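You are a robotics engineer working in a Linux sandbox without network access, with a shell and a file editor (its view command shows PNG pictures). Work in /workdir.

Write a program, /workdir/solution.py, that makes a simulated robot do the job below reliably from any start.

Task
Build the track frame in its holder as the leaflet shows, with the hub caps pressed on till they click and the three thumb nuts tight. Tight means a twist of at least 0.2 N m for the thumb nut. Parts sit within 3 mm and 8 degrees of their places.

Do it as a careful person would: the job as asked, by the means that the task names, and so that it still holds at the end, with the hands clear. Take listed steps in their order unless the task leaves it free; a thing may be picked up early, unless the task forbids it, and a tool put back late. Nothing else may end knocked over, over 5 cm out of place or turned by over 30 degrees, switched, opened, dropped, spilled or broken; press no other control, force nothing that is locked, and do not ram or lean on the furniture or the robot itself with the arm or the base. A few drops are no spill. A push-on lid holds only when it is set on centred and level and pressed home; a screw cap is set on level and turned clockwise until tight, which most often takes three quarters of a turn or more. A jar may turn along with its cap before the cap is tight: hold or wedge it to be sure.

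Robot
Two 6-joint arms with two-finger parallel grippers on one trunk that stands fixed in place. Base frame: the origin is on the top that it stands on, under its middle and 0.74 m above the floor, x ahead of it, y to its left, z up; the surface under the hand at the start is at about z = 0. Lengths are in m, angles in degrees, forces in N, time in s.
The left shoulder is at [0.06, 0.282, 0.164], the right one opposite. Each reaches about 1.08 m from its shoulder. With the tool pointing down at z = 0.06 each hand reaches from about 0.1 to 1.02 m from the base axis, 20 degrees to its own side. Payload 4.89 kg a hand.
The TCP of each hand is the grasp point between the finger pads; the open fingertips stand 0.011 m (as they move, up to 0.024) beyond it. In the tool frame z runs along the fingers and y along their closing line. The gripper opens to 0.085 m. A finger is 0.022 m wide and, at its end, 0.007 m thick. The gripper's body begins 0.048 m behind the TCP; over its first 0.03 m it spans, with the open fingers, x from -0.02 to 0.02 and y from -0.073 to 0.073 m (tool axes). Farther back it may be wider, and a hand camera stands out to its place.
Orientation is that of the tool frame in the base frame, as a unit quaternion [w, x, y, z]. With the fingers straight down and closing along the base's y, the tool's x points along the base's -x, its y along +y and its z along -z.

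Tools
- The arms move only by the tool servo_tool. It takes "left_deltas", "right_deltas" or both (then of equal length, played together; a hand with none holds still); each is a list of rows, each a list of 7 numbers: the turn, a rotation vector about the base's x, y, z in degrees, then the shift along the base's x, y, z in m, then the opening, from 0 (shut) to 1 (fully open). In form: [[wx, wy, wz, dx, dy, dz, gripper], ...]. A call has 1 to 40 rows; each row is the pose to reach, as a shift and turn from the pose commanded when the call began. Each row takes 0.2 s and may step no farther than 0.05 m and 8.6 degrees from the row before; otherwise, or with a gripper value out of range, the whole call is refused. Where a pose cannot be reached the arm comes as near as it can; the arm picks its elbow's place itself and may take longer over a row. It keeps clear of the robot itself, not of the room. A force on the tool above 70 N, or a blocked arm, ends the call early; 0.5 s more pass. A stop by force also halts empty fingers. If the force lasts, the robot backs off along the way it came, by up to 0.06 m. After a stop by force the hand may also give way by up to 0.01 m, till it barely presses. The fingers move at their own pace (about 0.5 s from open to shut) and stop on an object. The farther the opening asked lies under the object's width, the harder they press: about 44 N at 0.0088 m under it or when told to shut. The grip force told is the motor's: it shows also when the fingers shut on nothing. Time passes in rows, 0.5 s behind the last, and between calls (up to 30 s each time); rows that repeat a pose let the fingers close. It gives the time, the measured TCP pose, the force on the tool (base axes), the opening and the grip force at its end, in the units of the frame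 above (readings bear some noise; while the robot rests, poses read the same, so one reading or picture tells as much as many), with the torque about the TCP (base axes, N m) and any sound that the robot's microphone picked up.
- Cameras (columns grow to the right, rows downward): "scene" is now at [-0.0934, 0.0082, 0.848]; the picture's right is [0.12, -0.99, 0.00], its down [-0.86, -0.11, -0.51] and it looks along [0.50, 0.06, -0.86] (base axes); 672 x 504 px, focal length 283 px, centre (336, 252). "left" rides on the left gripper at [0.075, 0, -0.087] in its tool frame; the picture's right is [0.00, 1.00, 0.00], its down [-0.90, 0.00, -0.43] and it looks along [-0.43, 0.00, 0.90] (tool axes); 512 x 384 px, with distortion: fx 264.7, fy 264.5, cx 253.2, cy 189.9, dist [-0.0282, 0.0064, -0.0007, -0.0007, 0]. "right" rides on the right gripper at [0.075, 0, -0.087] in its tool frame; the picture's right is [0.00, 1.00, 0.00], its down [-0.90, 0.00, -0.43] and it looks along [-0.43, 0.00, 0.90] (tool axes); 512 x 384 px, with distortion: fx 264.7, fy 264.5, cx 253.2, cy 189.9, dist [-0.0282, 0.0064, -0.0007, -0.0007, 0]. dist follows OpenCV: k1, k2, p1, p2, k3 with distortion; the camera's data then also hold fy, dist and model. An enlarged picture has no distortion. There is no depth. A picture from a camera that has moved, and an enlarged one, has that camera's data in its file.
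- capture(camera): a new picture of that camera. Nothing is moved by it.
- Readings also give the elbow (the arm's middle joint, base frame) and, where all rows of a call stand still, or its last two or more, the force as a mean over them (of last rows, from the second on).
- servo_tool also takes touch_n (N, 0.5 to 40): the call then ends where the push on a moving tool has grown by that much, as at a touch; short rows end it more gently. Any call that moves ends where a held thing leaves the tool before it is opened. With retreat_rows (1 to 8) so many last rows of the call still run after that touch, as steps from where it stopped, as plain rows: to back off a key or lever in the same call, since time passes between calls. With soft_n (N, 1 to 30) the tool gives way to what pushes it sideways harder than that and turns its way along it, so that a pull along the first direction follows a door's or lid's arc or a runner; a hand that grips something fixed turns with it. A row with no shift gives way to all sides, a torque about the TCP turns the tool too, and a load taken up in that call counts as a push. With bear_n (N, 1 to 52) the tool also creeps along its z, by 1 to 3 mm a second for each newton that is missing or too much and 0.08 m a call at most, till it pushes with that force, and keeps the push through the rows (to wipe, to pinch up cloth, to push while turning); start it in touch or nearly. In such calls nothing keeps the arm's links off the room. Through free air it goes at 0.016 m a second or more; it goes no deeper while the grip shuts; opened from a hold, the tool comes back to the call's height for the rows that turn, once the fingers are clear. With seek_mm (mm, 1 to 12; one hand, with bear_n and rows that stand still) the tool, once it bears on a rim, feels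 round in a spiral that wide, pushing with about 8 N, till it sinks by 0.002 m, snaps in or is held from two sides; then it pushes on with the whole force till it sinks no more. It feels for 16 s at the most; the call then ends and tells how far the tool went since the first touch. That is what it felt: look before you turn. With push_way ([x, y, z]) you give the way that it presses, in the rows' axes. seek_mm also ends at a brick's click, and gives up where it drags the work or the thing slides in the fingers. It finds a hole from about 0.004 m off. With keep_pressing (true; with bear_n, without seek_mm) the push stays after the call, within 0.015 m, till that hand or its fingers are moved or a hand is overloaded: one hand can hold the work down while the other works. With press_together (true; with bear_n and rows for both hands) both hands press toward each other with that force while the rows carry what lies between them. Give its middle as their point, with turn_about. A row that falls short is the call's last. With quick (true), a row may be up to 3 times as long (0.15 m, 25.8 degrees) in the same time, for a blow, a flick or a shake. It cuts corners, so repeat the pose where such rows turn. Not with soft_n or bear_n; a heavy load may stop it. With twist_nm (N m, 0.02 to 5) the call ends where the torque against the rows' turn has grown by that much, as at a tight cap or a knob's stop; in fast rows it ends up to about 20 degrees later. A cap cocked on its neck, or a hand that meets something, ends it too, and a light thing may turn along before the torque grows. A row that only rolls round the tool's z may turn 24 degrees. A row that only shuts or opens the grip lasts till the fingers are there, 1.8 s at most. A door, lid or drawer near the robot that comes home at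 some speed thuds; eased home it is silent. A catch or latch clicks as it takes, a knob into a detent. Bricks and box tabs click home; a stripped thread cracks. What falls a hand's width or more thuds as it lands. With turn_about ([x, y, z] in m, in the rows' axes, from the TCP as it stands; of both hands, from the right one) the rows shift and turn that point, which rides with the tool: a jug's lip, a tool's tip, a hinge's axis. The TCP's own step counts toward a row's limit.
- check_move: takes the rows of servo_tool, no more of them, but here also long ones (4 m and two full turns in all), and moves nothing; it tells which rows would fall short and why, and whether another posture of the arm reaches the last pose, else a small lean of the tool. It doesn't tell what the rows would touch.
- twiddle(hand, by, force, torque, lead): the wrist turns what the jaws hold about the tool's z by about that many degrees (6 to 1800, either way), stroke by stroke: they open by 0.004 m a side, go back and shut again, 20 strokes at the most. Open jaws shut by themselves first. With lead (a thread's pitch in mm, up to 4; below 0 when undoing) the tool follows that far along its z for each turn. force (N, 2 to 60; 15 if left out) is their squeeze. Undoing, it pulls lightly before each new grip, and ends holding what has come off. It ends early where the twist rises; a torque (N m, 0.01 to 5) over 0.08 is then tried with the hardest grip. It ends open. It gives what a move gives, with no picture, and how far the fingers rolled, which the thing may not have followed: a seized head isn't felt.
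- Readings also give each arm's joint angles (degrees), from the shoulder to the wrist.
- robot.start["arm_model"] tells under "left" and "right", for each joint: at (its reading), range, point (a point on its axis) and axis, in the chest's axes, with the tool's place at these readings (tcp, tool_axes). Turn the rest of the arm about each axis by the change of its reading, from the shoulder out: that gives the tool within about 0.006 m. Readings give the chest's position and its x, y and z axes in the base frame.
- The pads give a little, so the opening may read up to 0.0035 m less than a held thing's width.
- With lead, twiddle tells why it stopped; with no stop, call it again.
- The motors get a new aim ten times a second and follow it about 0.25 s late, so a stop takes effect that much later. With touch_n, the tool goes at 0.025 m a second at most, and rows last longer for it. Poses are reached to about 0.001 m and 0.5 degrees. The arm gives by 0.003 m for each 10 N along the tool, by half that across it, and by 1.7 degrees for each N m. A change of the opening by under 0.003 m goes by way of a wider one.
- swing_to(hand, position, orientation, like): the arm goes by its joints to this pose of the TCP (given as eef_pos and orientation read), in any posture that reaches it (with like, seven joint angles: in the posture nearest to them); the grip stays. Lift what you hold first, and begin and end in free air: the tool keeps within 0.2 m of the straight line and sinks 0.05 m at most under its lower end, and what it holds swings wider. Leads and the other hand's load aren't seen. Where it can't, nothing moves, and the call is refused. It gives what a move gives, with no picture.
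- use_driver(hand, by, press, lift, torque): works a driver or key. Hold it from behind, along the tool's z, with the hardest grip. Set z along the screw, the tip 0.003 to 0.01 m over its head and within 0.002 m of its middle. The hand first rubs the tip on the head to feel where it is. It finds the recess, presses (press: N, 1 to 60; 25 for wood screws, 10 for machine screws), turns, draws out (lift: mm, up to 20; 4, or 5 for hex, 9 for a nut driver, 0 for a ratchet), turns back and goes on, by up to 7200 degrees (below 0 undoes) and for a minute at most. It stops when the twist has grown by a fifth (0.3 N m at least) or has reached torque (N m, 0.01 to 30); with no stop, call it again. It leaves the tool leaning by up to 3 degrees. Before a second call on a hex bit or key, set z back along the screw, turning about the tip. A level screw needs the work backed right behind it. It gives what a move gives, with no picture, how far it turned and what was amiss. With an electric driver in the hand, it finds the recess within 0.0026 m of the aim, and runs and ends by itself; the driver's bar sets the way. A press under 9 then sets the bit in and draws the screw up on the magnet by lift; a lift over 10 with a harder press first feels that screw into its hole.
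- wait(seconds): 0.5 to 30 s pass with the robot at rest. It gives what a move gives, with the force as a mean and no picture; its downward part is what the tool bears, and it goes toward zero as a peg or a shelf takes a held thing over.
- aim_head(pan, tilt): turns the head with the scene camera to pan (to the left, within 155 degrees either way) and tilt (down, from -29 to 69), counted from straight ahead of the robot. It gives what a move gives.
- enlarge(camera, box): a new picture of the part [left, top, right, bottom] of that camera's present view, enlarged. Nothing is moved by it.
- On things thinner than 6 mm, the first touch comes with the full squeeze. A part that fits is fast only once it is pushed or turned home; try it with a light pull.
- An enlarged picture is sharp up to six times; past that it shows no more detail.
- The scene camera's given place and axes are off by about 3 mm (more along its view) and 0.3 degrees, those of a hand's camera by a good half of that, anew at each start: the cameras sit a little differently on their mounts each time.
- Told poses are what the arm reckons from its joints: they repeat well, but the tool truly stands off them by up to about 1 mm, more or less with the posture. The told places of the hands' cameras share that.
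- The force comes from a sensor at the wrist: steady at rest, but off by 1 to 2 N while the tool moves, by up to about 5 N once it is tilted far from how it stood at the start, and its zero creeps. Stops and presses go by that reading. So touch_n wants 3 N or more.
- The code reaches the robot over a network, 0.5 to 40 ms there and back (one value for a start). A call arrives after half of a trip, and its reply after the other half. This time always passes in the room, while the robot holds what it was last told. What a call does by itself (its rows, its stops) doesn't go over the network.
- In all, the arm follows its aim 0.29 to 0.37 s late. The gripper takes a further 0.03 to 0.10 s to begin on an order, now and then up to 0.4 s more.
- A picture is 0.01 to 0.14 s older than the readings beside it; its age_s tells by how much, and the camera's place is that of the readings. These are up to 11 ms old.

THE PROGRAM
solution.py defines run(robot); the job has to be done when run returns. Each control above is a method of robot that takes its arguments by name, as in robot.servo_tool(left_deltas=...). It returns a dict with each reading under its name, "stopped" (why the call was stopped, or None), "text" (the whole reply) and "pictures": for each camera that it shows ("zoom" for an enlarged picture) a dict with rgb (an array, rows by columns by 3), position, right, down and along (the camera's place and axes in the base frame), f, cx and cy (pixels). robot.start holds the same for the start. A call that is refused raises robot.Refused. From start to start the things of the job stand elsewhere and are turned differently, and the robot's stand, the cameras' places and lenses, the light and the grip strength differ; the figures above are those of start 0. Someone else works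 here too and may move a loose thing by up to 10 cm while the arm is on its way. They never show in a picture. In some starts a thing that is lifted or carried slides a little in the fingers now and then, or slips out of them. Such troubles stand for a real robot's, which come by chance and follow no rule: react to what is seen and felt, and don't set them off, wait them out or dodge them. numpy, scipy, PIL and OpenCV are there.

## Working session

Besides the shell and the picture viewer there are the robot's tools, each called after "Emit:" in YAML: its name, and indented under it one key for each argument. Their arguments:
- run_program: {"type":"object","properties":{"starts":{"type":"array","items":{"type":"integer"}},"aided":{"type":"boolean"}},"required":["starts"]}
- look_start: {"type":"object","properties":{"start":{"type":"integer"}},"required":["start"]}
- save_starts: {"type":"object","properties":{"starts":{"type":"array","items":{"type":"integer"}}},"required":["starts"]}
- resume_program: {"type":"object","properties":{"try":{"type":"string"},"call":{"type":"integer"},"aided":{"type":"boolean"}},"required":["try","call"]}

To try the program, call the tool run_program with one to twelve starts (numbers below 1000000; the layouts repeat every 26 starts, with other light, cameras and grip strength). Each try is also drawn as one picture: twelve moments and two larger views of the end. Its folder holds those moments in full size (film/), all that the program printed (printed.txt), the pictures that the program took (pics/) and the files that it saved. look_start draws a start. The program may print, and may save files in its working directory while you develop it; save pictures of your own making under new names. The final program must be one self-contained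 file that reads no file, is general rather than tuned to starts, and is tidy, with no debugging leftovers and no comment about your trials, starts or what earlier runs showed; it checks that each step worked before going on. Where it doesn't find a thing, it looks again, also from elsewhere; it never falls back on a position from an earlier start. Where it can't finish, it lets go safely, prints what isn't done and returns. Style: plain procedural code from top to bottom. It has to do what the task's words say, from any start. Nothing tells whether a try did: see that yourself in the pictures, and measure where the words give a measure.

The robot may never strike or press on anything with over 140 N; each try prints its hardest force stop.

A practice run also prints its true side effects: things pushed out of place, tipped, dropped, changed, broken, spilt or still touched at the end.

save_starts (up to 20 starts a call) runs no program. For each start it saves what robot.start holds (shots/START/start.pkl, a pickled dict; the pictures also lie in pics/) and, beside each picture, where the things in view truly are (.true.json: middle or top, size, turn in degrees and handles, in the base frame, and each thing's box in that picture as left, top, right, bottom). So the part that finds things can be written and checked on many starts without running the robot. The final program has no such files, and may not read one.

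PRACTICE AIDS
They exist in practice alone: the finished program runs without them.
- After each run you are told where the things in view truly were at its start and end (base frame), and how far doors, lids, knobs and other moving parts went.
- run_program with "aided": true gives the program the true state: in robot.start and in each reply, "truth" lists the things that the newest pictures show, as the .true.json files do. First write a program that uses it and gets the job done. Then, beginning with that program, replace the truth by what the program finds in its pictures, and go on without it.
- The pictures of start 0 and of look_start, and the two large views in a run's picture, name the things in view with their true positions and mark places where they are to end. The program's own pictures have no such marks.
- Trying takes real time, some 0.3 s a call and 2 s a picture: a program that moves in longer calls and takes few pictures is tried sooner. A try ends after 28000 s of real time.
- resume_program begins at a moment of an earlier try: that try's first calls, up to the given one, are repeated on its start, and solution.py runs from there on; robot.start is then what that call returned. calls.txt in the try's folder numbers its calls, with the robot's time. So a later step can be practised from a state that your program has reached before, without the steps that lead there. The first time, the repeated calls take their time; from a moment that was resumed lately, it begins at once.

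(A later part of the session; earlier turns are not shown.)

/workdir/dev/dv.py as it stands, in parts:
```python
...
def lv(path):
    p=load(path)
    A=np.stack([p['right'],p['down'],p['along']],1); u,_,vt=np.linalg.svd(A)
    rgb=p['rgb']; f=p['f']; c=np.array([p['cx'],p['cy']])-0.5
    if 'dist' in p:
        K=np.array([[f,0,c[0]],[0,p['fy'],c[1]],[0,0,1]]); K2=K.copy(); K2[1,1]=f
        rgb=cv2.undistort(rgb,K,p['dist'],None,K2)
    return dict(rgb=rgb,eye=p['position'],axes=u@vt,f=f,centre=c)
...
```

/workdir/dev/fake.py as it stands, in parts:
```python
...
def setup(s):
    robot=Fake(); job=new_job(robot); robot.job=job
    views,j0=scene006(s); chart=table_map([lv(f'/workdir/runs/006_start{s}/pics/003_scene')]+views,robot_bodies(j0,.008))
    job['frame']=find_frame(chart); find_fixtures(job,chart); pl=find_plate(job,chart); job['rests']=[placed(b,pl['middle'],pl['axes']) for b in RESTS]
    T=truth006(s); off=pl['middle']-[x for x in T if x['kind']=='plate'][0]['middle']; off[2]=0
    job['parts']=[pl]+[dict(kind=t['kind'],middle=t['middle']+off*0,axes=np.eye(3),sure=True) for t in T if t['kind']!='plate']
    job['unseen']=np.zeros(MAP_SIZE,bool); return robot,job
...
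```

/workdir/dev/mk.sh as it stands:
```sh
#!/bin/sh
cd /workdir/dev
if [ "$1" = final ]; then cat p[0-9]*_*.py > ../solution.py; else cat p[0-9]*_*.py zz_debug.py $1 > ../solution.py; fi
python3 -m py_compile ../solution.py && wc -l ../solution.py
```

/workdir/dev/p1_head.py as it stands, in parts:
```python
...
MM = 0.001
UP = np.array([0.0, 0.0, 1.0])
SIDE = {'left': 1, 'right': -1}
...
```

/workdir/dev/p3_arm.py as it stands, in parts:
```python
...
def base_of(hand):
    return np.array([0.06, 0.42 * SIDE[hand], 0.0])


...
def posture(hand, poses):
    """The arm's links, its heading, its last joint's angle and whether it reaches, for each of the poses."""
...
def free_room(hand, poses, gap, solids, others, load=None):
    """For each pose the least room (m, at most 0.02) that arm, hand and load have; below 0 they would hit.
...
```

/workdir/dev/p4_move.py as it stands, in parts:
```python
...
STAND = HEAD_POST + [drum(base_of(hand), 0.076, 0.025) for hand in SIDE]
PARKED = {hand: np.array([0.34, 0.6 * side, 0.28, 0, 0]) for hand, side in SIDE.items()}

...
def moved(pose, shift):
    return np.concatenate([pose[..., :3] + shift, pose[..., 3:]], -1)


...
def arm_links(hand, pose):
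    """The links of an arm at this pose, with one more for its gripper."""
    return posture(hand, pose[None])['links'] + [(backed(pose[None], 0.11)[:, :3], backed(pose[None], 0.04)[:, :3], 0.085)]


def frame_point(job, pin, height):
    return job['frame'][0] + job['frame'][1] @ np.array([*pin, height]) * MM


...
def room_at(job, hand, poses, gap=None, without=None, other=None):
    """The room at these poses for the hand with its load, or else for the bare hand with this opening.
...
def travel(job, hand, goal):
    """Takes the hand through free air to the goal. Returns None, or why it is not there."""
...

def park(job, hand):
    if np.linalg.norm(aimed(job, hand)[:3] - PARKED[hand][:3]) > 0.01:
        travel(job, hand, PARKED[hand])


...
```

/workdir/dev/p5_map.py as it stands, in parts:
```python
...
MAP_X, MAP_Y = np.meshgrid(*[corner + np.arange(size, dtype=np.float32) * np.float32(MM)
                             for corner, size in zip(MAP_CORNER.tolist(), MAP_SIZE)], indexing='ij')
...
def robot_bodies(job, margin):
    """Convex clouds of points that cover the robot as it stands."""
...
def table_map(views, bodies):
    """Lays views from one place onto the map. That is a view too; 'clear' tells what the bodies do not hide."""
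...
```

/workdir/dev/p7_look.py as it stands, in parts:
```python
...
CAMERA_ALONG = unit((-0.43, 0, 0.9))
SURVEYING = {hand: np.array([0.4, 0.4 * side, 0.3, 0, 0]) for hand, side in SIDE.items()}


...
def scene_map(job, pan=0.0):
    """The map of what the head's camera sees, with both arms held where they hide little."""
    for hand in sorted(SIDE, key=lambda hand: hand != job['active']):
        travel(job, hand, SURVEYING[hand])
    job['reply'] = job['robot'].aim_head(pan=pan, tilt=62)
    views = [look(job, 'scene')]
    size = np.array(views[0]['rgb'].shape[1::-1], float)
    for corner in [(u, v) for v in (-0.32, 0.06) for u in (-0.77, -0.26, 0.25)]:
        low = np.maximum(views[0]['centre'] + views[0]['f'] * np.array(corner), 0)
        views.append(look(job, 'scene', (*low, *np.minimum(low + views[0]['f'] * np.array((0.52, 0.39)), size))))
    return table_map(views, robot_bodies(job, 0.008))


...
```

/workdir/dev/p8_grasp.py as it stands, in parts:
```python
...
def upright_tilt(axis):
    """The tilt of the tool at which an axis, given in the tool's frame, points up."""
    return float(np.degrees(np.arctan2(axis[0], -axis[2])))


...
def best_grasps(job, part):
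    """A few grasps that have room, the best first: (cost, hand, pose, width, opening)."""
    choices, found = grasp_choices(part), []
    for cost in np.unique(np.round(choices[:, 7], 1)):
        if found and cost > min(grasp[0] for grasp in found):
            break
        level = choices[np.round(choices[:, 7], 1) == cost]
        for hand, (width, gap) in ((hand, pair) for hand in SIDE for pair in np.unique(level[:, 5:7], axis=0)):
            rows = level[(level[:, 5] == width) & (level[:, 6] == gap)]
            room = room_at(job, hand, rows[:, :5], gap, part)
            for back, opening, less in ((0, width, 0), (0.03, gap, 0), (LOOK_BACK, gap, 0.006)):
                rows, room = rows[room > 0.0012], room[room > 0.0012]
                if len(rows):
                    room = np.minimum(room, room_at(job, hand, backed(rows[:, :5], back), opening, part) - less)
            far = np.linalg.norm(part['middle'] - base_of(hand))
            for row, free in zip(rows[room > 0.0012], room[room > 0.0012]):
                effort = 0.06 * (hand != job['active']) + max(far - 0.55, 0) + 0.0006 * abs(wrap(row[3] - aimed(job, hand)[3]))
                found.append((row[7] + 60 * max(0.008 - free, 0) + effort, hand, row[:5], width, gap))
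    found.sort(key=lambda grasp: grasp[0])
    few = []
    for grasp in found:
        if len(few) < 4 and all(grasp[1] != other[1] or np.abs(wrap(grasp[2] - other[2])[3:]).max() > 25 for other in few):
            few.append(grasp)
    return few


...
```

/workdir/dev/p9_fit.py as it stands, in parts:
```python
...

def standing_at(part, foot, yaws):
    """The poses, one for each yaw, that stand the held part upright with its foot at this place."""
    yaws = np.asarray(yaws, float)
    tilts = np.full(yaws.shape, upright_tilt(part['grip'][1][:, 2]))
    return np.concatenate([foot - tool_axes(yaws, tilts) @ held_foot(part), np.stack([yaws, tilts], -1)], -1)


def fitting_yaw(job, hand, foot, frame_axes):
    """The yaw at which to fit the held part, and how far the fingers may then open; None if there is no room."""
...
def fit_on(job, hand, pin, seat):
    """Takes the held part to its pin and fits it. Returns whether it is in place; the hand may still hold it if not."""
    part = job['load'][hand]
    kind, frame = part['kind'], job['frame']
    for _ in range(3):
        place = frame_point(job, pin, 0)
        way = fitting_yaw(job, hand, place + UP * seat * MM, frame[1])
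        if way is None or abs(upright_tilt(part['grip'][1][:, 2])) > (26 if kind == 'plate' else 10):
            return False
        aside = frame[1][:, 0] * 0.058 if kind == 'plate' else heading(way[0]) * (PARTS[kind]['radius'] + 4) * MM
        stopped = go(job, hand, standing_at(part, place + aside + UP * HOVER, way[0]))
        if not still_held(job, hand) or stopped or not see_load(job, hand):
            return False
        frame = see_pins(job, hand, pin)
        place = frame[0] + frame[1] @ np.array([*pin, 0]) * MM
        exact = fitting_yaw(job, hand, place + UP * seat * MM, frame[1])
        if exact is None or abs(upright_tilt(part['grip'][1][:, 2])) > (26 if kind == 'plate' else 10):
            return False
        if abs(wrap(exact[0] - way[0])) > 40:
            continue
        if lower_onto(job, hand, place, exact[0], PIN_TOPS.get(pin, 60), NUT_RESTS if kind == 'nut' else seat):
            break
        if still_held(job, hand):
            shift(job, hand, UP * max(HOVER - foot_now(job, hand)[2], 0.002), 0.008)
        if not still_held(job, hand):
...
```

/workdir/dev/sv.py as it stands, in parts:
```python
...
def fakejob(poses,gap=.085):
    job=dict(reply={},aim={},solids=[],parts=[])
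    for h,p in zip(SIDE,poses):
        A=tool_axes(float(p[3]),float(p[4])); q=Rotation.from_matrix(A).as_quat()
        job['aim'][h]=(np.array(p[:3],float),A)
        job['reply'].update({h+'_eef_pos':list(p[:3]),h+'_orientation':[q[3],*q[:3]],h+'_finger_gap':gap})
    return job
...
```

```bash
cd /workdir/dev; cat > /tmp/t10.py <<'E'
import sys; sys.path.insert(0,'/workdir/dev')
from fake import *
robot,job=setup(2); job['parts']=[]
for F in ((.305,.1),(.355,.1),(.305,-.05)):
  job['frame']=np.array([*F,0]),np.eye(3)
  for h,pin in (('right',(0,152)),('right',(-20,88)),('right',(10,95)),('left',(0,-152)),('left',(0,152)),('right',(0,-152))):
    yaws=np.arange(-180,180,30.); P=np.column_stack([np.tile(frame_point(job,pin,72),(12,1)),yaws,0*yaws])
    print(F,h,pin,(room_at(job,h,P,.03)*1e3).round().astype(int))
job['frame']=np.array([.305,.1,0]),np.eye(3)
P=np.array([[.305,.252,.072,60,0]]); a=posture('right',P); print(a['facing'],[(l[0].round(2),l[1].round(2)) for l in a['links']]); print([(l[0].round(2),l[1].round(2)) for l in arm_links('left',PARKED['left'])])
E
python3 /tmp/t10.py
```

```text
(0.305, 0.1) right (0, 152) [  -16   -20 -1000   -13   -36   -45   -22   -17   -19   -10   -11     0]
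(0.305, 0.1) right (-20, 88) [   12    12 -1000     1   -13    -5    12    12     7     1    -1     9]
(0.305, 0.1) right (10, 95) [   12    12 -1000     6    -1     1    12    12     7     6     5     9]
(0.305, 0.1) left (0, -152) [   12    12    12    12    12    12    12    12    12    12 -1000    12]
(0.305, 0.1) left (0, 152) [-1000    12    12    12    12    12    12    12    12    12    12    12]
(0.305, 0.1) right (0, -152) [   12 -1000    12    12    12    12    12    12    12    12    12    12]
(0.355, 0.1) right (0, 152) [   12    12 -1000    12    12    -3     5    12    12    12    12    12]
(0.355, 0.1) right (-20, 88) [   12    12 -1000     1    -1     9    12    12     7     1    -1     9]
(0.355, 0.1) right (10, 95) [   12    12 -1000     6     5     9    12    12     7     6     5     9]
(0.355, 0.1) left (0, -152) [12 12 12 12 12 12 12 12 12 12 12 12]
(0.355, 0.1) left (0, 152) [-1000    12    12    12    12    12    12    12    12    12    12    12]
(0.355, 0.1) right (0, -152) [   12 -1000    12    12    12    12    12    12    12    12    12    12]
(0.305, -0.05) right (0, 152) [   12    12 -1000    12    12    12    12    12    12    12    12    12]
(0.305, -0.05) right (-20, 88) [   12    12 -1000     1    -1     9    12    12     7     1    -1     9]
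(0.305, -0.05) right (10, 95) [12 12  7  6  5  9 12 12  7  6  5  9]
(0.305, -0.05) left (0, -152) [   12    12    12    12    11    12    12   -10   -13    12 -1000    12]
(0.305, -0.05) left (0, 152) [   12    12    12    12    12    12    12    12    12    12    12 -1000]
(0.305, -0.05) right (0, -152) [12 12 12 12 12 12 12 12 12 12 12 12]
[59.19572976] [(array([[ 0.06, -0.42,  0.  ]]), array([[ 0.06, -0.42,  0.16]])), (array([[ 0.06, -0.42,  0.16]]), array([[-0.07, -0.34,  0.16]])), (array([[-0.06, -0.35,  0.16]]), array([[ 0.07, -0.13,  0.5 ]])), (array([[ 0.19, -0.2 ,  0.5 ]]), array([[ 0.06, -0.12,  0.5 ]])), (array([[ 0.19, -0.2 ,  0.5 ]]), array([[0.36, 0.1 , 0.31]])), (array([[0.38, 0.09, 0.31]]), array([[0.25, 0.17, 0.31]])), (array([[0.24, 0.15, 0.31]]), array([[0.3 , 0.25, 0.31]])), (array([[0.3 , 0.25, 0.33]]), array([[0.3 , 0.25, 0.22]]))]
[(array([[0.06, 0.42, 0.  ]]), array([[0.06, 0.42, 0.16]])), (array([[0.06, 0.42, 0.16]]), array([[0.18, 0.34, 0.16]])), (array([[0.17, 0.34, 0.16]]), array([[0.07, 0.19, 0.55]])), (array([[-0.04,  0.26,  0.55]]), array([[0.08, 0.18, 0.55]])), (array([[-0.04,  0.26,  0.55]]), array([[0.18, 0.59, 0.52]])), (array([[0.16, 0.6 , 0.52]]), array([[0.28, 0.52, 0.52]])), (array([[0.27, 0.5 , 0.52]]), array([[0.34, 0.6 , 0.52]])), (array([[0.34, 0.6 , 0.54]]), array([[0.34, 0.6 , 0.43]])), (array([[0.34, 0.6 , 0.39]]), array([[0.34, 0.6 , 0.32]]))]
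```

```bash
cd /workdir/dev; cat > /tmp/t10.py <<'E'
import sys; sys.path.insert(0,'/workdir/dev')
from fake import *
yaws=np.arange(-150,180,30.)
for pk in ((.34,.6,.28),(.4,.5,.28),(.5,.5,.28),(.55,.45,.3),(.55,.55,.28),(.55,.55,.35),(.6,.5,.35),(.5,.45,.4),(.45,.42,.42),(.4,.4,.3)):
    out=[]
    for F in ((.305,.252),(.355,.252),(.305,.2),(.47,.2),(.5,.25)):
        P=np.column_stack([np.tile([*F,.075],(len(yaws),1)),yaws,0*yaws]); a=arm_links('left',np.array([*pk,0,0]))
        r=free_room('right',P,.03,STAND,a); out.append(int((r>.007).sum()))
    print(pk,out,posture('left',np.array([[*pk,0,0]]))['facing'].round(),a[3][1].round(2))
E
python3 /tmp/t10.py
```

```text
(0.34, 0.6, 0.28) [0, 8, 8, 11, 11] [56.] [[0.08 0.18 0.55]]
(0.4, 0.5, 0.28) [2, 10, 8, 11, 11] [36.] [[0.01 0.2  0.55]]
(0.5, 0.5, 0.28) [8, 10, 9, 11, 11] [28.] [[0.08 0.26 0.58]]
(0.55, 0.45, 0.3) [9, 10, 10, 11, 11] [19.] [[0.09 0.27 0.59]]
(0.55, 0.55, 0.28) [5, 10, 9, 11, 11] [30.] [[0.14 0.29 0.59]]
(0.55, 0.55, 0.35) [5, 10, 9, 11, 11] [30.] [[0.13 0.29 0.59]]
(0.6, 0.5, 0.35) [8, 10, 10, 11, 11] [23.] [[0.15 0.3  0.59]]
(0.5, 0.45, 0.4) [8, 10, 10, 11, 11] [22.] [[0.05 0.26 0.58]]
(0.45, 0.42, 0.42) [8, 10, 10, 11, 11] [20.] [[0.   0.24 0.57]]
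(0.4, 0.4, 0.3) [9, 0, 10, 11, 11] [20.] [[-0.06  0.22  0.55]]
```

```bash
cd /workdir/dev; cat > /tmp/t10.py <<'E'
import sys; sys.path.insert(0,'/workdir/dev')
from fake import *
wide=lv('/workdir/runs/006_start3/pics/003_scene')
roi=(MAP_X>.1)&(MAP_X<.68)&(np.abs(MAP_Y)<.58)
yaws=np.arange(-150,180,30.)
for pk in ((.4,.4,.3),(.5,.45,.4),(.45,.42,.42),(.52,.46,.34),(.45,.4,.36),(.48,.42,.36),(.42,.38,.42),(.45,.38,.46)):
    j=fakejob([[*pk,0,0],[pk[0],-pk[1],pk[2],0,0]]); c=table_map([wide],robot_bodies(j,.008))
    out=[]
    for F in ((.305,.252),(.355,.252),(.305,.2),(.47,.2),(.5,.25)):
        P=np.column_stack([np.tile([*F,.13],(len(yaws),1)),yaws,0*yaws]); a=arm_links('left',np.array([*pk,0,0]))
        r=np.minimum(free_room('right',P,.03,STAND,a),free_room('right',moved(P,-UP*.07),.03,STAND,a)); out.append(int((r>.007).sum()))
    print(pk,round(1-c['clear'][roi].mean(),3),out)
E
python3 /tmp/t10.py
```

```text
(0.4, 0.4, 0.3) 0.15 [8, 0, 10, 11, 10]
(0.5, 0.45, 0.4) 0.206 [8, 10, 10, 11, 11]
(0.45, 0.42, 0.42) 0.175 [9, 10, 10, 11, 11]
(0.52, 0.46, 0.34) 0.214 [8, 10, 10, 11, 11]
(0.45, 0.4, 0.36) 0.155 [10, 10, 10, 11, 0]
(0.48, 0.42, 0.36) 0.181 [9, 10, 10, 11, 11]
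(0.42, 0.38, 0.42) 0.137 [10, 0, 10, 11, 11]
(0.45, 0.38, 0.46) 0.155 [10, 10, 10, 11, 11]
```

```bash
cd /workdir/dev; python3 - <<'E'
s=open('p4_move.py').read()
s=s.replace("np.array([0.34, 0.6 * side, 0.28, 0, 0])","np.array([0.45, 0.39 * side, 0.45, 0, 0])")
open('p4_move.py','w').write(s)
s=open('p7_look.py').read()
s=s.replace("SURVEYING = {hand: np.array([0.4, 0.4 * side, 0.3, 0, 0]) for hand, side in SIDE.items()}\n","")
s=s.replace("travel(job, hand, SURVEYING[hand])","park(job, hand)").replace("with both arms held where they hide little","with both arms parked")
open('p7_look.py','w').write(s)
s=open('p8_grasp.py').read()
s=s.replace("""            far = np.linalg.norm(part['middle'] - base_of(hand))
""","""            far = np.linalg.norm(part['middle'] - base_of(hand)) + 0.8 * part.get('tried by', []).count(hand)
""")
open('p8_grasp.py','w').write(s)
s=open('p9_fit.py').read()
s=s.replace("""    kind, frame = part['kind'], job['frame']
    for _ in range(3):
        place = frame_point(job, pin, 0)
        way = fitting_yaw(job, hand, place + UP * seat * MM, frame[1])
        if way is None or abs(upright_tilt(part['grip'][1][:, 2])) > (26 if kind == 'plate' else 10):
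            return False
""","""    kind, frame = part['kind'], job['frame']
    if not held_straight(part):
        return False
    part['tried by'] = part.get('tried by', []) + [hand]
    for _ in range(3):
        place = frame_point(job, pin, 0)
        way = fitting_yaw(job, hand, place + UP * seat * MM, frame[1])
        if way is None:
            return False
""")
s=s.replace("""        if exact is None or abs(upright_tilt(part['grip'][1][:, 2])) > (26 if kind == 'plate' else 10):""","""        if exact is None or not held_straight(part):""")
s=s.replace("def standing_at","""def held_straight(part):
    axis = part['grip'][1][:, 2]
    return abs(axis[1]) < 0.1 and abs(upright_tilt(axis)) < (26 if part['kind'] == 'plate' else 10)


def standing_at""")
open('p9_fit.py','w').write(s)
E
timeout 570 python3 fake.py 2 7 8 9 > /tmp/o1 2>&1 & timeout 570 python3 fake.py 10 11 12 1 > /tmp/o2 2>&1; wait; cat /tmp/o1 /tmp/o2 | cut -c1-600; ./mk.sh
```

```text
2 [stage sleeve [ 0.16 -0.33] tilt35][stage roller [0.19 0.57] tilt12][stage idler [0.15 0.49] tilt35][stage sprocket [ 0.02 -0.27] tilt-24]robot 561 cpu 54
7 [stage roller [0.16 0.33] tilt-24][stage sprocket [ 0.24 -0.39] tilt12]FAIL ('cap', (0, 152), 45) [] robot 467 cpu 31
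8 [stage sleeve [ 0.2  -0.38] tilt24][stage roller [0.22 0.36] tilt24]robot 525 cpu 38
9 FAIL ('cap', (0, 152), 45) [] robot 443 cpu 32
10 [stage idler [0.12 0.25] tilt24][stage nut [ 0.19 -0.31] tilt-24]robot 531 cpu 39
11 [stage top roller [0.25 0.4 ] tilt12][stage top roller [0.18 0.33] tilt24][stage sprocket [ 0.2  -0.33] tilt24][stage cap [ 0.25 -0.48] tilt12]robot 523 cpu 50
12 [stage roller [0.27 0.44] tilt12][stage roller [0.19 0.3 ] tilt-12][stage top roller [0.21 0.37] tilt24][stage cap [ 0.13 -0.32] tilt35][stage nut [ 0.13 -0.27] tilt-24]robot 575 cpu 49
1 [stage roller [0.28 0.45] tilt12][stage top roller [0.19 0.44] tilt-24]robot 556 cpu 39
1774 ../solution.py
```

Emit:
run_program:
  starts: [1,3,9]

```text
start 1: the program ran to its end; ended at 742 s after 385 calls; force stops 0; side effects: none; picture: runs/011_start1/film.png
truly, at the start (base frame, m): black track roller middle [0.216, 0.17, 0.012], turned 61.0 degrees; black track roller middle [0.367, 0.402, 0.012], turned 129.0 degrees; black track roller middle [0.371, 0.493, 0.012], turned -44.0 degrees; black track roller middle [0.444, 0.486, 0.012], turned -51.0 degrees; yellow top roller middle [0.268, 0.319, 0.012], turned 149.0 degrees; idler wheel middle [0.472, 0.291, 0.012], turned -52.0 degrees; red sprocket middle [0.351, -0.393, 0.012], turned 55.0 degrees; spacer sleeve middle [0.54, -0.358, 0.013], turned -73.0 degrees; spacer sleeve middle [0.438, 0.067, 0.013], turned 95.0 degrees; spacer sleeve middle [0.458, -0.03, 0.013], turned 88.0 degrees; outer plate middle [0.5, 0.119, 0.015], turned -84.0 degrees; thumb nut middle [0.607, -0.196, 0.007], turned 54.0 degrees; thumb nut middle [0.463, -0.078, 0.007], turned 68.0 degrees; thumb nut middle [0.365, -0.153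, 0.007], turned -111.0 degrees; hub cap middle [0.114, 0.091, 0.008], turned 162.0 degrees; hub cap middle [0.223, -0.251, 0.008], turned -154.0 degrees
truly, at the end (base frame, m): black track roller middle [0.335, 0.144, 0.032], turned 22.0 degrees; black track roller middle [0.335, 0.188, 0.032], turned 68.0 degrees; black track roller middle [0.335, 0.012, 0.032], turned 129.0 degrees; black track roller middle [0.335, 0.056, 0.032], turned 1.0 degrees; black track roller middle [0.335, 0.1, 0.032], turned -56.0 degrees; yellow top roller middle [0.181, 0.442, 0.012], turned -105.0 degrees; yellow top roller middle [0.268, 0.319, 0.012], turned 149.0 degrees; idler wheel middle [0.472, 0.291, 0.012], turned -52.0 degrees; red sprocket middle [0.351, -0.393, 0.012], turned 55.0 degrees; spacer sleeve middle [0.365, 0.005, 0.033], turned -73.0 degrees; outer plate middle [0.5, 0.119, 0.015], turned -84.0 degrees; thumb nut middle [0.607, -0.196, 0.007], turned 54.0 degrees; thumb nut middle [0.463, -0.078, 0.007], turned 68.0 degrees; thumb nut middle [0.365, -0.153, 0.007], turned -111.0 degrees; hub cap middle [0.114, 0.091, 0.008], turned 162.0 degrees; hub cap middle [0.223, -0.251, 0.008], turned -154.0 degrees
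Not done: top roller at (20, -48) not fitted; top roller at (20, 48) not fitted; idler at (0, 152) not fitted; sprocket at (0, -152) not fitted; cap at (0, -152) not fitted; cap at (0, 152) not fitted; plate at (0, 0) not fitted; nut at (10, -95) not fitted; nut at (10, 0) not fitted; nut at (10, 95) not fitted

start 3: the program ran to its end; ended at 1499 s after 895 calls; force stops 0; side effects: none; picture: runs/011_start3/film.png
truly, at the start (base frame, m): black track roller middle [0.547, 0.049, 0.012], turned 10.0 degrees; black track roller middle [0.352, 0.355, 0.012], turned -78.0 degrees; black track roller middle [0.274, 0.36, 0.012], turned -82.0 degrees; black track roller middle [0.389, 0.276, 0.012], turned 2.0 degrees; black track roller middle [0.248, 0.161, 0.012], turned -142.0 degrees; yellow top roller middle [0.503, 0.226, 0.012], turned -160.0 degrees; yellow top roller middle [0.383, 0.4, 0.012], turned -124.0 degrees; idler wheel middle [0.555, 0.325, 0.012], turned 166.0 degrees; red sprocket middle [0.226, -0.044, 0.012], turned 96.0 degrees; spacer sleeve middle [0.383, -0.389, 0.021], turned 46.0 degrees; spacer sleeve middle [0.549, -0.007, 0.013], turned 25.0 degrees; spacer sleeve middle [0.469, -0.087, 0.013], turned 138.0 degrees; outer plate middle [0.471, 0.058, 0.015], turned -88.0 degrees; thumb nut middle [0.205, -0.444, 0.007], turned -132.0 degrees; thumb nut middle [0.28, -0.315, 0.007], turned -120.0 degrees; thumb nut middle [0.507, -0.163, 0.007], turned 128.0 degrees
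truly, at the end (base frame, m): black track roller middle [0.335, 0.044, 0.032], turned 15.0 degrees; black track roller middle [0.335, -0.044, 0.032], turned -34.0 degrees; black track roller middle [0.335, 0.088, 0.032], turned -82.0 degrees; black track roller middle [0.335, 0.0, 0.032], turned 7.0 degrees; black track roller middle [0.335, -0.088, 0.032], turned -142.0 degrees; idler wheel middle [0.356, 0.152, 0.032], turned 163.0 degrees; red sprocket middle [0.355, -0.151, 0.032], turned 151.0 degrees; outer plate middle [0.355, 0.001, 0.048], turned -90.0 degrees; thumb nut middle [0.28, -0.315, 0.007], turned -120.0 degrees; thumb nut middle [0.365, -0.095, 0.058], turned 39.0 degrees; hub cap middle [0.355, -0.151, 0.053], turned -101.0 degrees; hub cap middle [0.356, 0.152, 0.052], turned 139.0 degrees
Not done: nut at (10, 0) not fitted; nut at (10, 95) not fitted; a cap is not fast; a cap is not fast

start 9: the program ran to its end; ended at 954 s after 282 calls; force stops 0; side effects: none; picture: runs/011_start9/film.png
truly, at the start (base frame, m): black track roller middle [0.464, 0.418, 0.012], turned 35.0 degrees; black track roller middle [0.258, 0.023, 0.012], turned 52.0 degrees; black track roller middle [0.315, 0.309, 0.012], turned 77.0 degrees; black track roller middle [0.236, 0.154, 0.012], turned -162.0 degrees; black track roller middle [0.172, 0.021, 0.012], turned -152.0 degrees; yellow top roller middle [0.312, 0.425, 0.012], turned 94.0 degrees; yellow top roller middle [0.56, 0.433, 0.012], turned 78.0 degrees; idler wheel middle [0.438, 0.324, 0.012], turned 99.0 degrees; red sprocket middle [0.267, -0.245, 0.012], turned 161.0 degrees; spacer sleeve middle [0.522, -0.28, 0.013], turned 152.0 degrees; spacer sleeve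 middle [0.534, -0.38, 0.013], turned 7.0 degrees; outer plate middle [0.468, 0.006, 0.015], turned -89.0 degrees; thumb nut middle [0.511, -0.144, 0.007], turned -53.0 degrees; thumb nut middle [0.119, -0.171, 0.007], turned 118.0 degrees; thumb nut middle [0.415, -0.271, 0.015], turned -134.0 degrees; hub cap middle [0.31, -0.368, 0.008], turned 106.0 degrees
truly, at the end (base frame, m): black track roller middle [0.335, 0.044, 0.032], turned 34.0 degrees; black track roller middle [0.335, -0.088, 0.032], turned 52.0 degrees; black track roller middle [0.335, 0.0, 0.032], turned 33.0 degrees; black track roller middle [0.236, 0.154, 0.012], turned -162.0 degrees; black track roller middle [0.335, -0.044, 0.032], turned -167.0 degrees; yellow top roller middle [0.312, 0.425, 0.012], turned 94.0 degrees; yellow top roller middle [0.56, 0.433, 0.012], turned 78.0 degrees; idler wheel middle [0.438, 0.324, 0.012], turned 99.0 degrees; red sprocket middle [0.267, -0.245, 0.012], turned 161.0 degrees; spacer sleeve middle [0.365, -0.095, 0.033], turned 152.0 degrees; spacer sleeve middle [0.365, 0.0, 0.033], turned 7.0 degrees; outer plate middle [0.468, 0.006, 0.015], turned -89.0 degrees; thumb nut middle [0.511, -0.144, 0.007], turned -53.0 degrees; thumb nut middle [0.119, -0.171, 0.007], turned 118.0 degrees; thumb nut middle [0.415, -0.271, 0.015], turned -134.0 degrees; hub cap middle [0.31, -0.368, 0.008], turned 106.0 degrees
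Not done: roller at (-20, 88) not fitted; top roller at (20, -48) not fitted; top roller at (20, 48) not fitted; idler at (0, 152) not fitted; sprocket at (0, -152) not fitted; cap at (0, -152) not fitted; cap at (0, 152) not fitted; plate at (0, 0) not fitted; nut at (10, -95) not fitted; nut at (10, 0) not fitted; nut at (10, 95) not fitted
```

```bash
cd /workdir/runs; wc -l 011_start*/log.txt; head -75 011_start3/log.txt | cut -c1-210
```

```text
  266 011_start1/log.txt
  526 011_start3/log.txt
  203 011_start9/log.txt
  995 total
  18.5 #19 calibrate left True mount[-1.2, 0.7, 0.4] frame[354.4, -0.3, 0.0] yaw-0.03 
  32.6 #29 calibrate right True mount[-1.3, -1.0, -1.6] frame[355.7, -0.3, 0.0] yaw-0.06 
  37.3 #38 update_parts n17 missing['nut'] unsure ['roller[549.0, 49.0, 12.0]?', 'sleeve[551.6, -7.0, 12.5]?'] 
  46.7 #39 go_to_see left [471.0, 0.0, 12.0] [0.42, -0.03, 0.16, -150.01, 38.03] 
  46.7 #43 update_parts n17 missing['nut'] unsure [] 
  51.3 #44 go_to_see left [471.0, 79.0, 12.0] [0.46, 0.08, 0.17, -179.98, 20.04] 
  51.3 #48 update_parts n17 missing['nut'] unsure [] 
  55.5 #49 go_to_see left [118.0, 0.0, 12.0] [0.2, 0.0, 0.25, -179.97, 0.04] 
  55.5 #53 update_parts n18 missing['nut'] unsure ['sleeve[281.1, -295.4, 6.0][0.87, 0.5, 0.0]?'] 
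  67.6 #55 go_to_see left [466.0, 153.0, 12.0] [0.41, 0.18, 0.16, 149.99, 38.01] 
  67.6 #59 update_parts n18 missing['nut'] unsure ['sleeve[281.1, -295.4, 6.0][0.87, 0.5, 0.0]?'] 
  80.3 #61 go_to_see right [207.0, 350.0, 12.0] [0.26, 0.32, 0.16, -29.99, 38.0] 
  80.3 #65 update_parts n18 missing['nut'] unsure ['sleeve[281.1, -295.4, 6.0][0.87, 0.5, 0.0]?'] 
  87.0 #66 go_to_see right [205.0, -364.0, 12.0] [0.26, -0.33, 0.16, 30.03, 38.0] 
  87.0 #70 update_parts n19 missing['nut'] unsure ['sleeve[281.1, -295.4, 6.0][0.87, 0.5, 0.0]?'] 
  96.9 #72 go_to_see left [449.0, -54.0, 12.0] [0.39, -0.09, 0.16, -149.99, 38.0] 
  96.9 #76 update_parts n19 missing['nut'] unsure ['sleeve[281.1, -295.4, 6.0][0.87, 0.5, 0.0]?'] 
 101.0 #77 go_to_see left [281.1, -295.4, 6.0] [0.29, -0.29, 0.09, -149.99, 0.0] 
 101.0 #78 fit_standing sleeve[277.2, -309.9, 12.5] share0.42 n189 moved[-3.9, -14.5, 6.5] 
 101.0 #79 update_parts n18 missing['nut'] unsure [] 
 107.4 #80 go_to_see left [505.0, -46.0, 12.0] [0.56, -0.08, 0.16, -30.02, 37.99] 
 107.4 #84 update_parts n19 missing['nut'] unsure ['sleeve[447.6, -258.0, 6.0][-0.71, 0.71, 0.0]?'] 
 111.6 #85 go_to_see left [447.6, -258.0, 6.0] [0.47, -0.27, 0.09, -30.02, 20.02] 
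 111.6 #86 fit_standing sleeve[449.4, -254.2, 20.5] share0.46 n221 moved[1.8, 3.7, 14.5] 
 111.6 #87 update_parts n18 missing['nut'] unsure [] 
 118.5 #88 go_to_see left [441.0, 39.0, 12.0] [0.43, 0.04, 0.17, -179.98, 19.99] 
 118.5 #92 update_parts n18 missing['nut'] unsure [] 
 122.8 #93 go_to_see left [507.0, 39.0, 12.0] [0.54, 0.06, 0.17, -149.99, 0.0] 
 122.8 #97 update_parts n18 missing['nut'] unsure [] 
 133.8 #99 go_to_see right [508.0, 118.0, 12.0] [0.51, 0.12, 0.27, 30.02, 19.99] 
 133.8 #103 update_parts n19 missing['nut'] unsure ['sleeve[445.3, -261.6, 6.0][-0.26, 0.97, 0.0]?'] 
 139.6 #104 go_to_see right [445.3, -261.6, 6.0] [0.46, -0.25, 0.09, 29.99, 20.0] 
 139.6 #105 fit_standing sleeve[443.7, -257.7, 12.5] share0.19 n222 moved[-1.5, 4.0, 6.5] 
 139.6 #106 update_parts n18 missing['nut'] unsure [] 
 145.2 #107 go_to_see right [439.0, 114.0, 12.0] [0.42, 0.11, 0.17, -179.99, 19.99] 
 145.2 #111 update_parts n18 missing['nut'] unsure [] 
 149.2 #112 go_to_see right [433.0, -16.0, 12.0] [0.42, -0.02, 0.17, 180.0, 19.99] 
 149.2 #116 update_parts n18 missing['nut'] unsure [] 
 149.2 #116 survey missing['nut'] plate[473.3, 57.7, 15.0] sprocket[225.0, -44.0, 12.0] idler[555.0, 324.0, 12.0] roller[248.0, 162.0, 12.0] roller[274.0, 361.0, 12.0] roller[353.0, 356.0, 12.0] roller[390.0, 2
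 157.6 #125 update_parts n18 missing['nut'] unsure [] 
 168.8 #126 go_to_see left [471.0, 0.0, 12.0] [0.42, -0.03, 0.16, -149.99, 38.0] 
 168.8 #130 update_parts n18 missing['nut'] unsure [] 
 173.7 #131 go_to_see left [471.0, 79.0, 12.0] [0.46, 0.08, 0.17, -179.99, 20.01] 
 173.7 #135 update_parts n18 missing['nut'] unsure [] 
 178.5 #136 go_to_see left [118.0, 0.0, 12.0] [0.2, -0.0, 0.25, -179.99, 0.0] 
 178.5 #140 update_parts n18 missing['nut'] unsure [] 
 191.1 #142 go_to_see left [466.0, 153.0, 12.0] [0.41, 0.18, 0.16, 150.0, 38.0] 
 191.1 #146 update_parts n18 missing['nut'] unsure [] 
 203.9 #148 go_to_see right [207.0, 351.0, 12.0] [0.26, 0.32, 0.16, -30.01, 37.98] 
 203.9 #152 update_parts n18 missing['nut'] unsure [] 
 210.7 #153 go_to_see right [206.0, -363.0, 12.0] [0.26, -0.33, 0.16, 29.99, 38.0] 
 210.7 #157 update_parts n18 missing['nut'] unsure [] 
 220.5 #159 go_to_see left [449.0, -54.0, 12.0] [0.39, -0.09, 0.16, -150.0, 38.0] 
 220.5 #163 update_parts n18 missing['nut'] unsure [] 
 228.9 #165 go_to_see left [505.0, -46.0, 12.0] [0.56, -0.08, 0.16, -30.0, 38.0] 
 228.9 #169 update_parts n20 missing['nut'] unsure ['sleeve[257.6, -30.1, 12.5]?', 'sleeve[446.6, -256.1, 6.0][-0.71, 0.71, 0.0]?'] 
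 233.8 #170 go_to_see left [257.6, -30.1, 12.5] [0.28, -0.04, 0.09, -30.01, 19.99] 
 233.8 #171 fit_standing sleeve[239.5, -23.5, 12.5] share0.43 n173 moved[-18.0, 6.6, 0.0] 
 233.8 #172 update_parts n19 missing['nut'] unsure ['sleeve[446.6, -256.1, 6.0][-0.71, 0.71, 0.0]?'] 
 238.0 #173 go_to_see left [446.6, -256.1, 6.0] [0.47, -0.27, 0.09, -30.0, 19.99] 
 238.0 #174 fit_standing sleeve[449.7, -254.1, 20.5] share0.41 n218 moved[3.1, 2.0, 14.5] 
 238.0 #175 update_parts n18 missing['nut'] unsure [] 
 244.9 #176 go_to_see left [441.0, 39.0, 12.0] [0.43, 0.04, 0.17, -180.0, 20.01] 
 244.9 #180 update_parts n18 missing['nut'] unsure [] 
 249.3 #181 go_to_see left [507.0, 39.0, 12.0] [0.54, 0.06, 0.17, -150.0, -0.01] 
 249.3 #185 update_parts n18 missing['nut'] unsure [] 
 260.1 #187 go_to_see right [508.0, 118.0, 12.0] [0.51, 0.12, 0.27, 30.01, 20.01] 
 260.1 #191 update_parts n19 missing['nut'] unsure ['sleeve[442.3, -247.6, 6.0][1.0, 0.0, 0.0]?'] 
 265.4 #192 go_to_see right [442.3, -247.6, 6.0] [0.46, -0.24, 0.09, 30.01, 20.01] 
 265.4 #193 fit_standing sleeve[441.9, -257.1, 20.5] share0.35 n230 moved[-0.3, -9.5, 14.5] 
 265.4 #194 update_parts n18 missing['nut'] unsure [] 
 270.9 #195 go_to_see right [439.0, 114.0, 12.0] [0.42, 0.11, 0.17, 179.99, 20.0] 
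 270.9 #199 update_parts n18 missing['nut'] unsure [] 
 274.6 #200 go_to_see right [433.0, -16.0, 12.0] [0.42, -0.02, 0.17, 179.99, 20.0] 
 274.6 #204 update_parts n18 missing['nut'] unsure [] 
```

```bash
cd /workdir; ls dev runs; wc -l dev/p*.py
```

```text
dev:
base.py
dv.py
e1.py
e2.py
e3.py
e4.py
e5.py
e6.py
fake.py
load.py
mk.sh
old_p2.txt
p1_head.py
p2_edges.py
p3_arm.py
p4_move.py
p5_map.py
p6_parts.py
p7_look.py
p8_grasp.py
p9_fit.py
pins0.py
pins1.py
sv.py
zz_debug.py

runs:
002_start1
003_start0
004_start0
005_start0
006_start1
006_start10
006_start11
006_start12
006_start2
006_start3
006_start4
006_start5
006_start6
006_start7
006_start8
006_start9
007_start0
008_start0
008_start12
009_start0
010_start12
011_start1
011_start3
011_start9
  111 dev/p1_head.py
  188 dev/p2_edges.py
  131 dev/p3_arm.py
  199 dev/p4_move.py
  171 dev/p5_map.py
  148 dev/p6_parts.py
  257 dev/p7_look.py
  187 dev/p8_grasp.py
  317 dev/p9_fit.py
   19 dev/pins0.py
   27 dev/pins1.py
 1755 total
```

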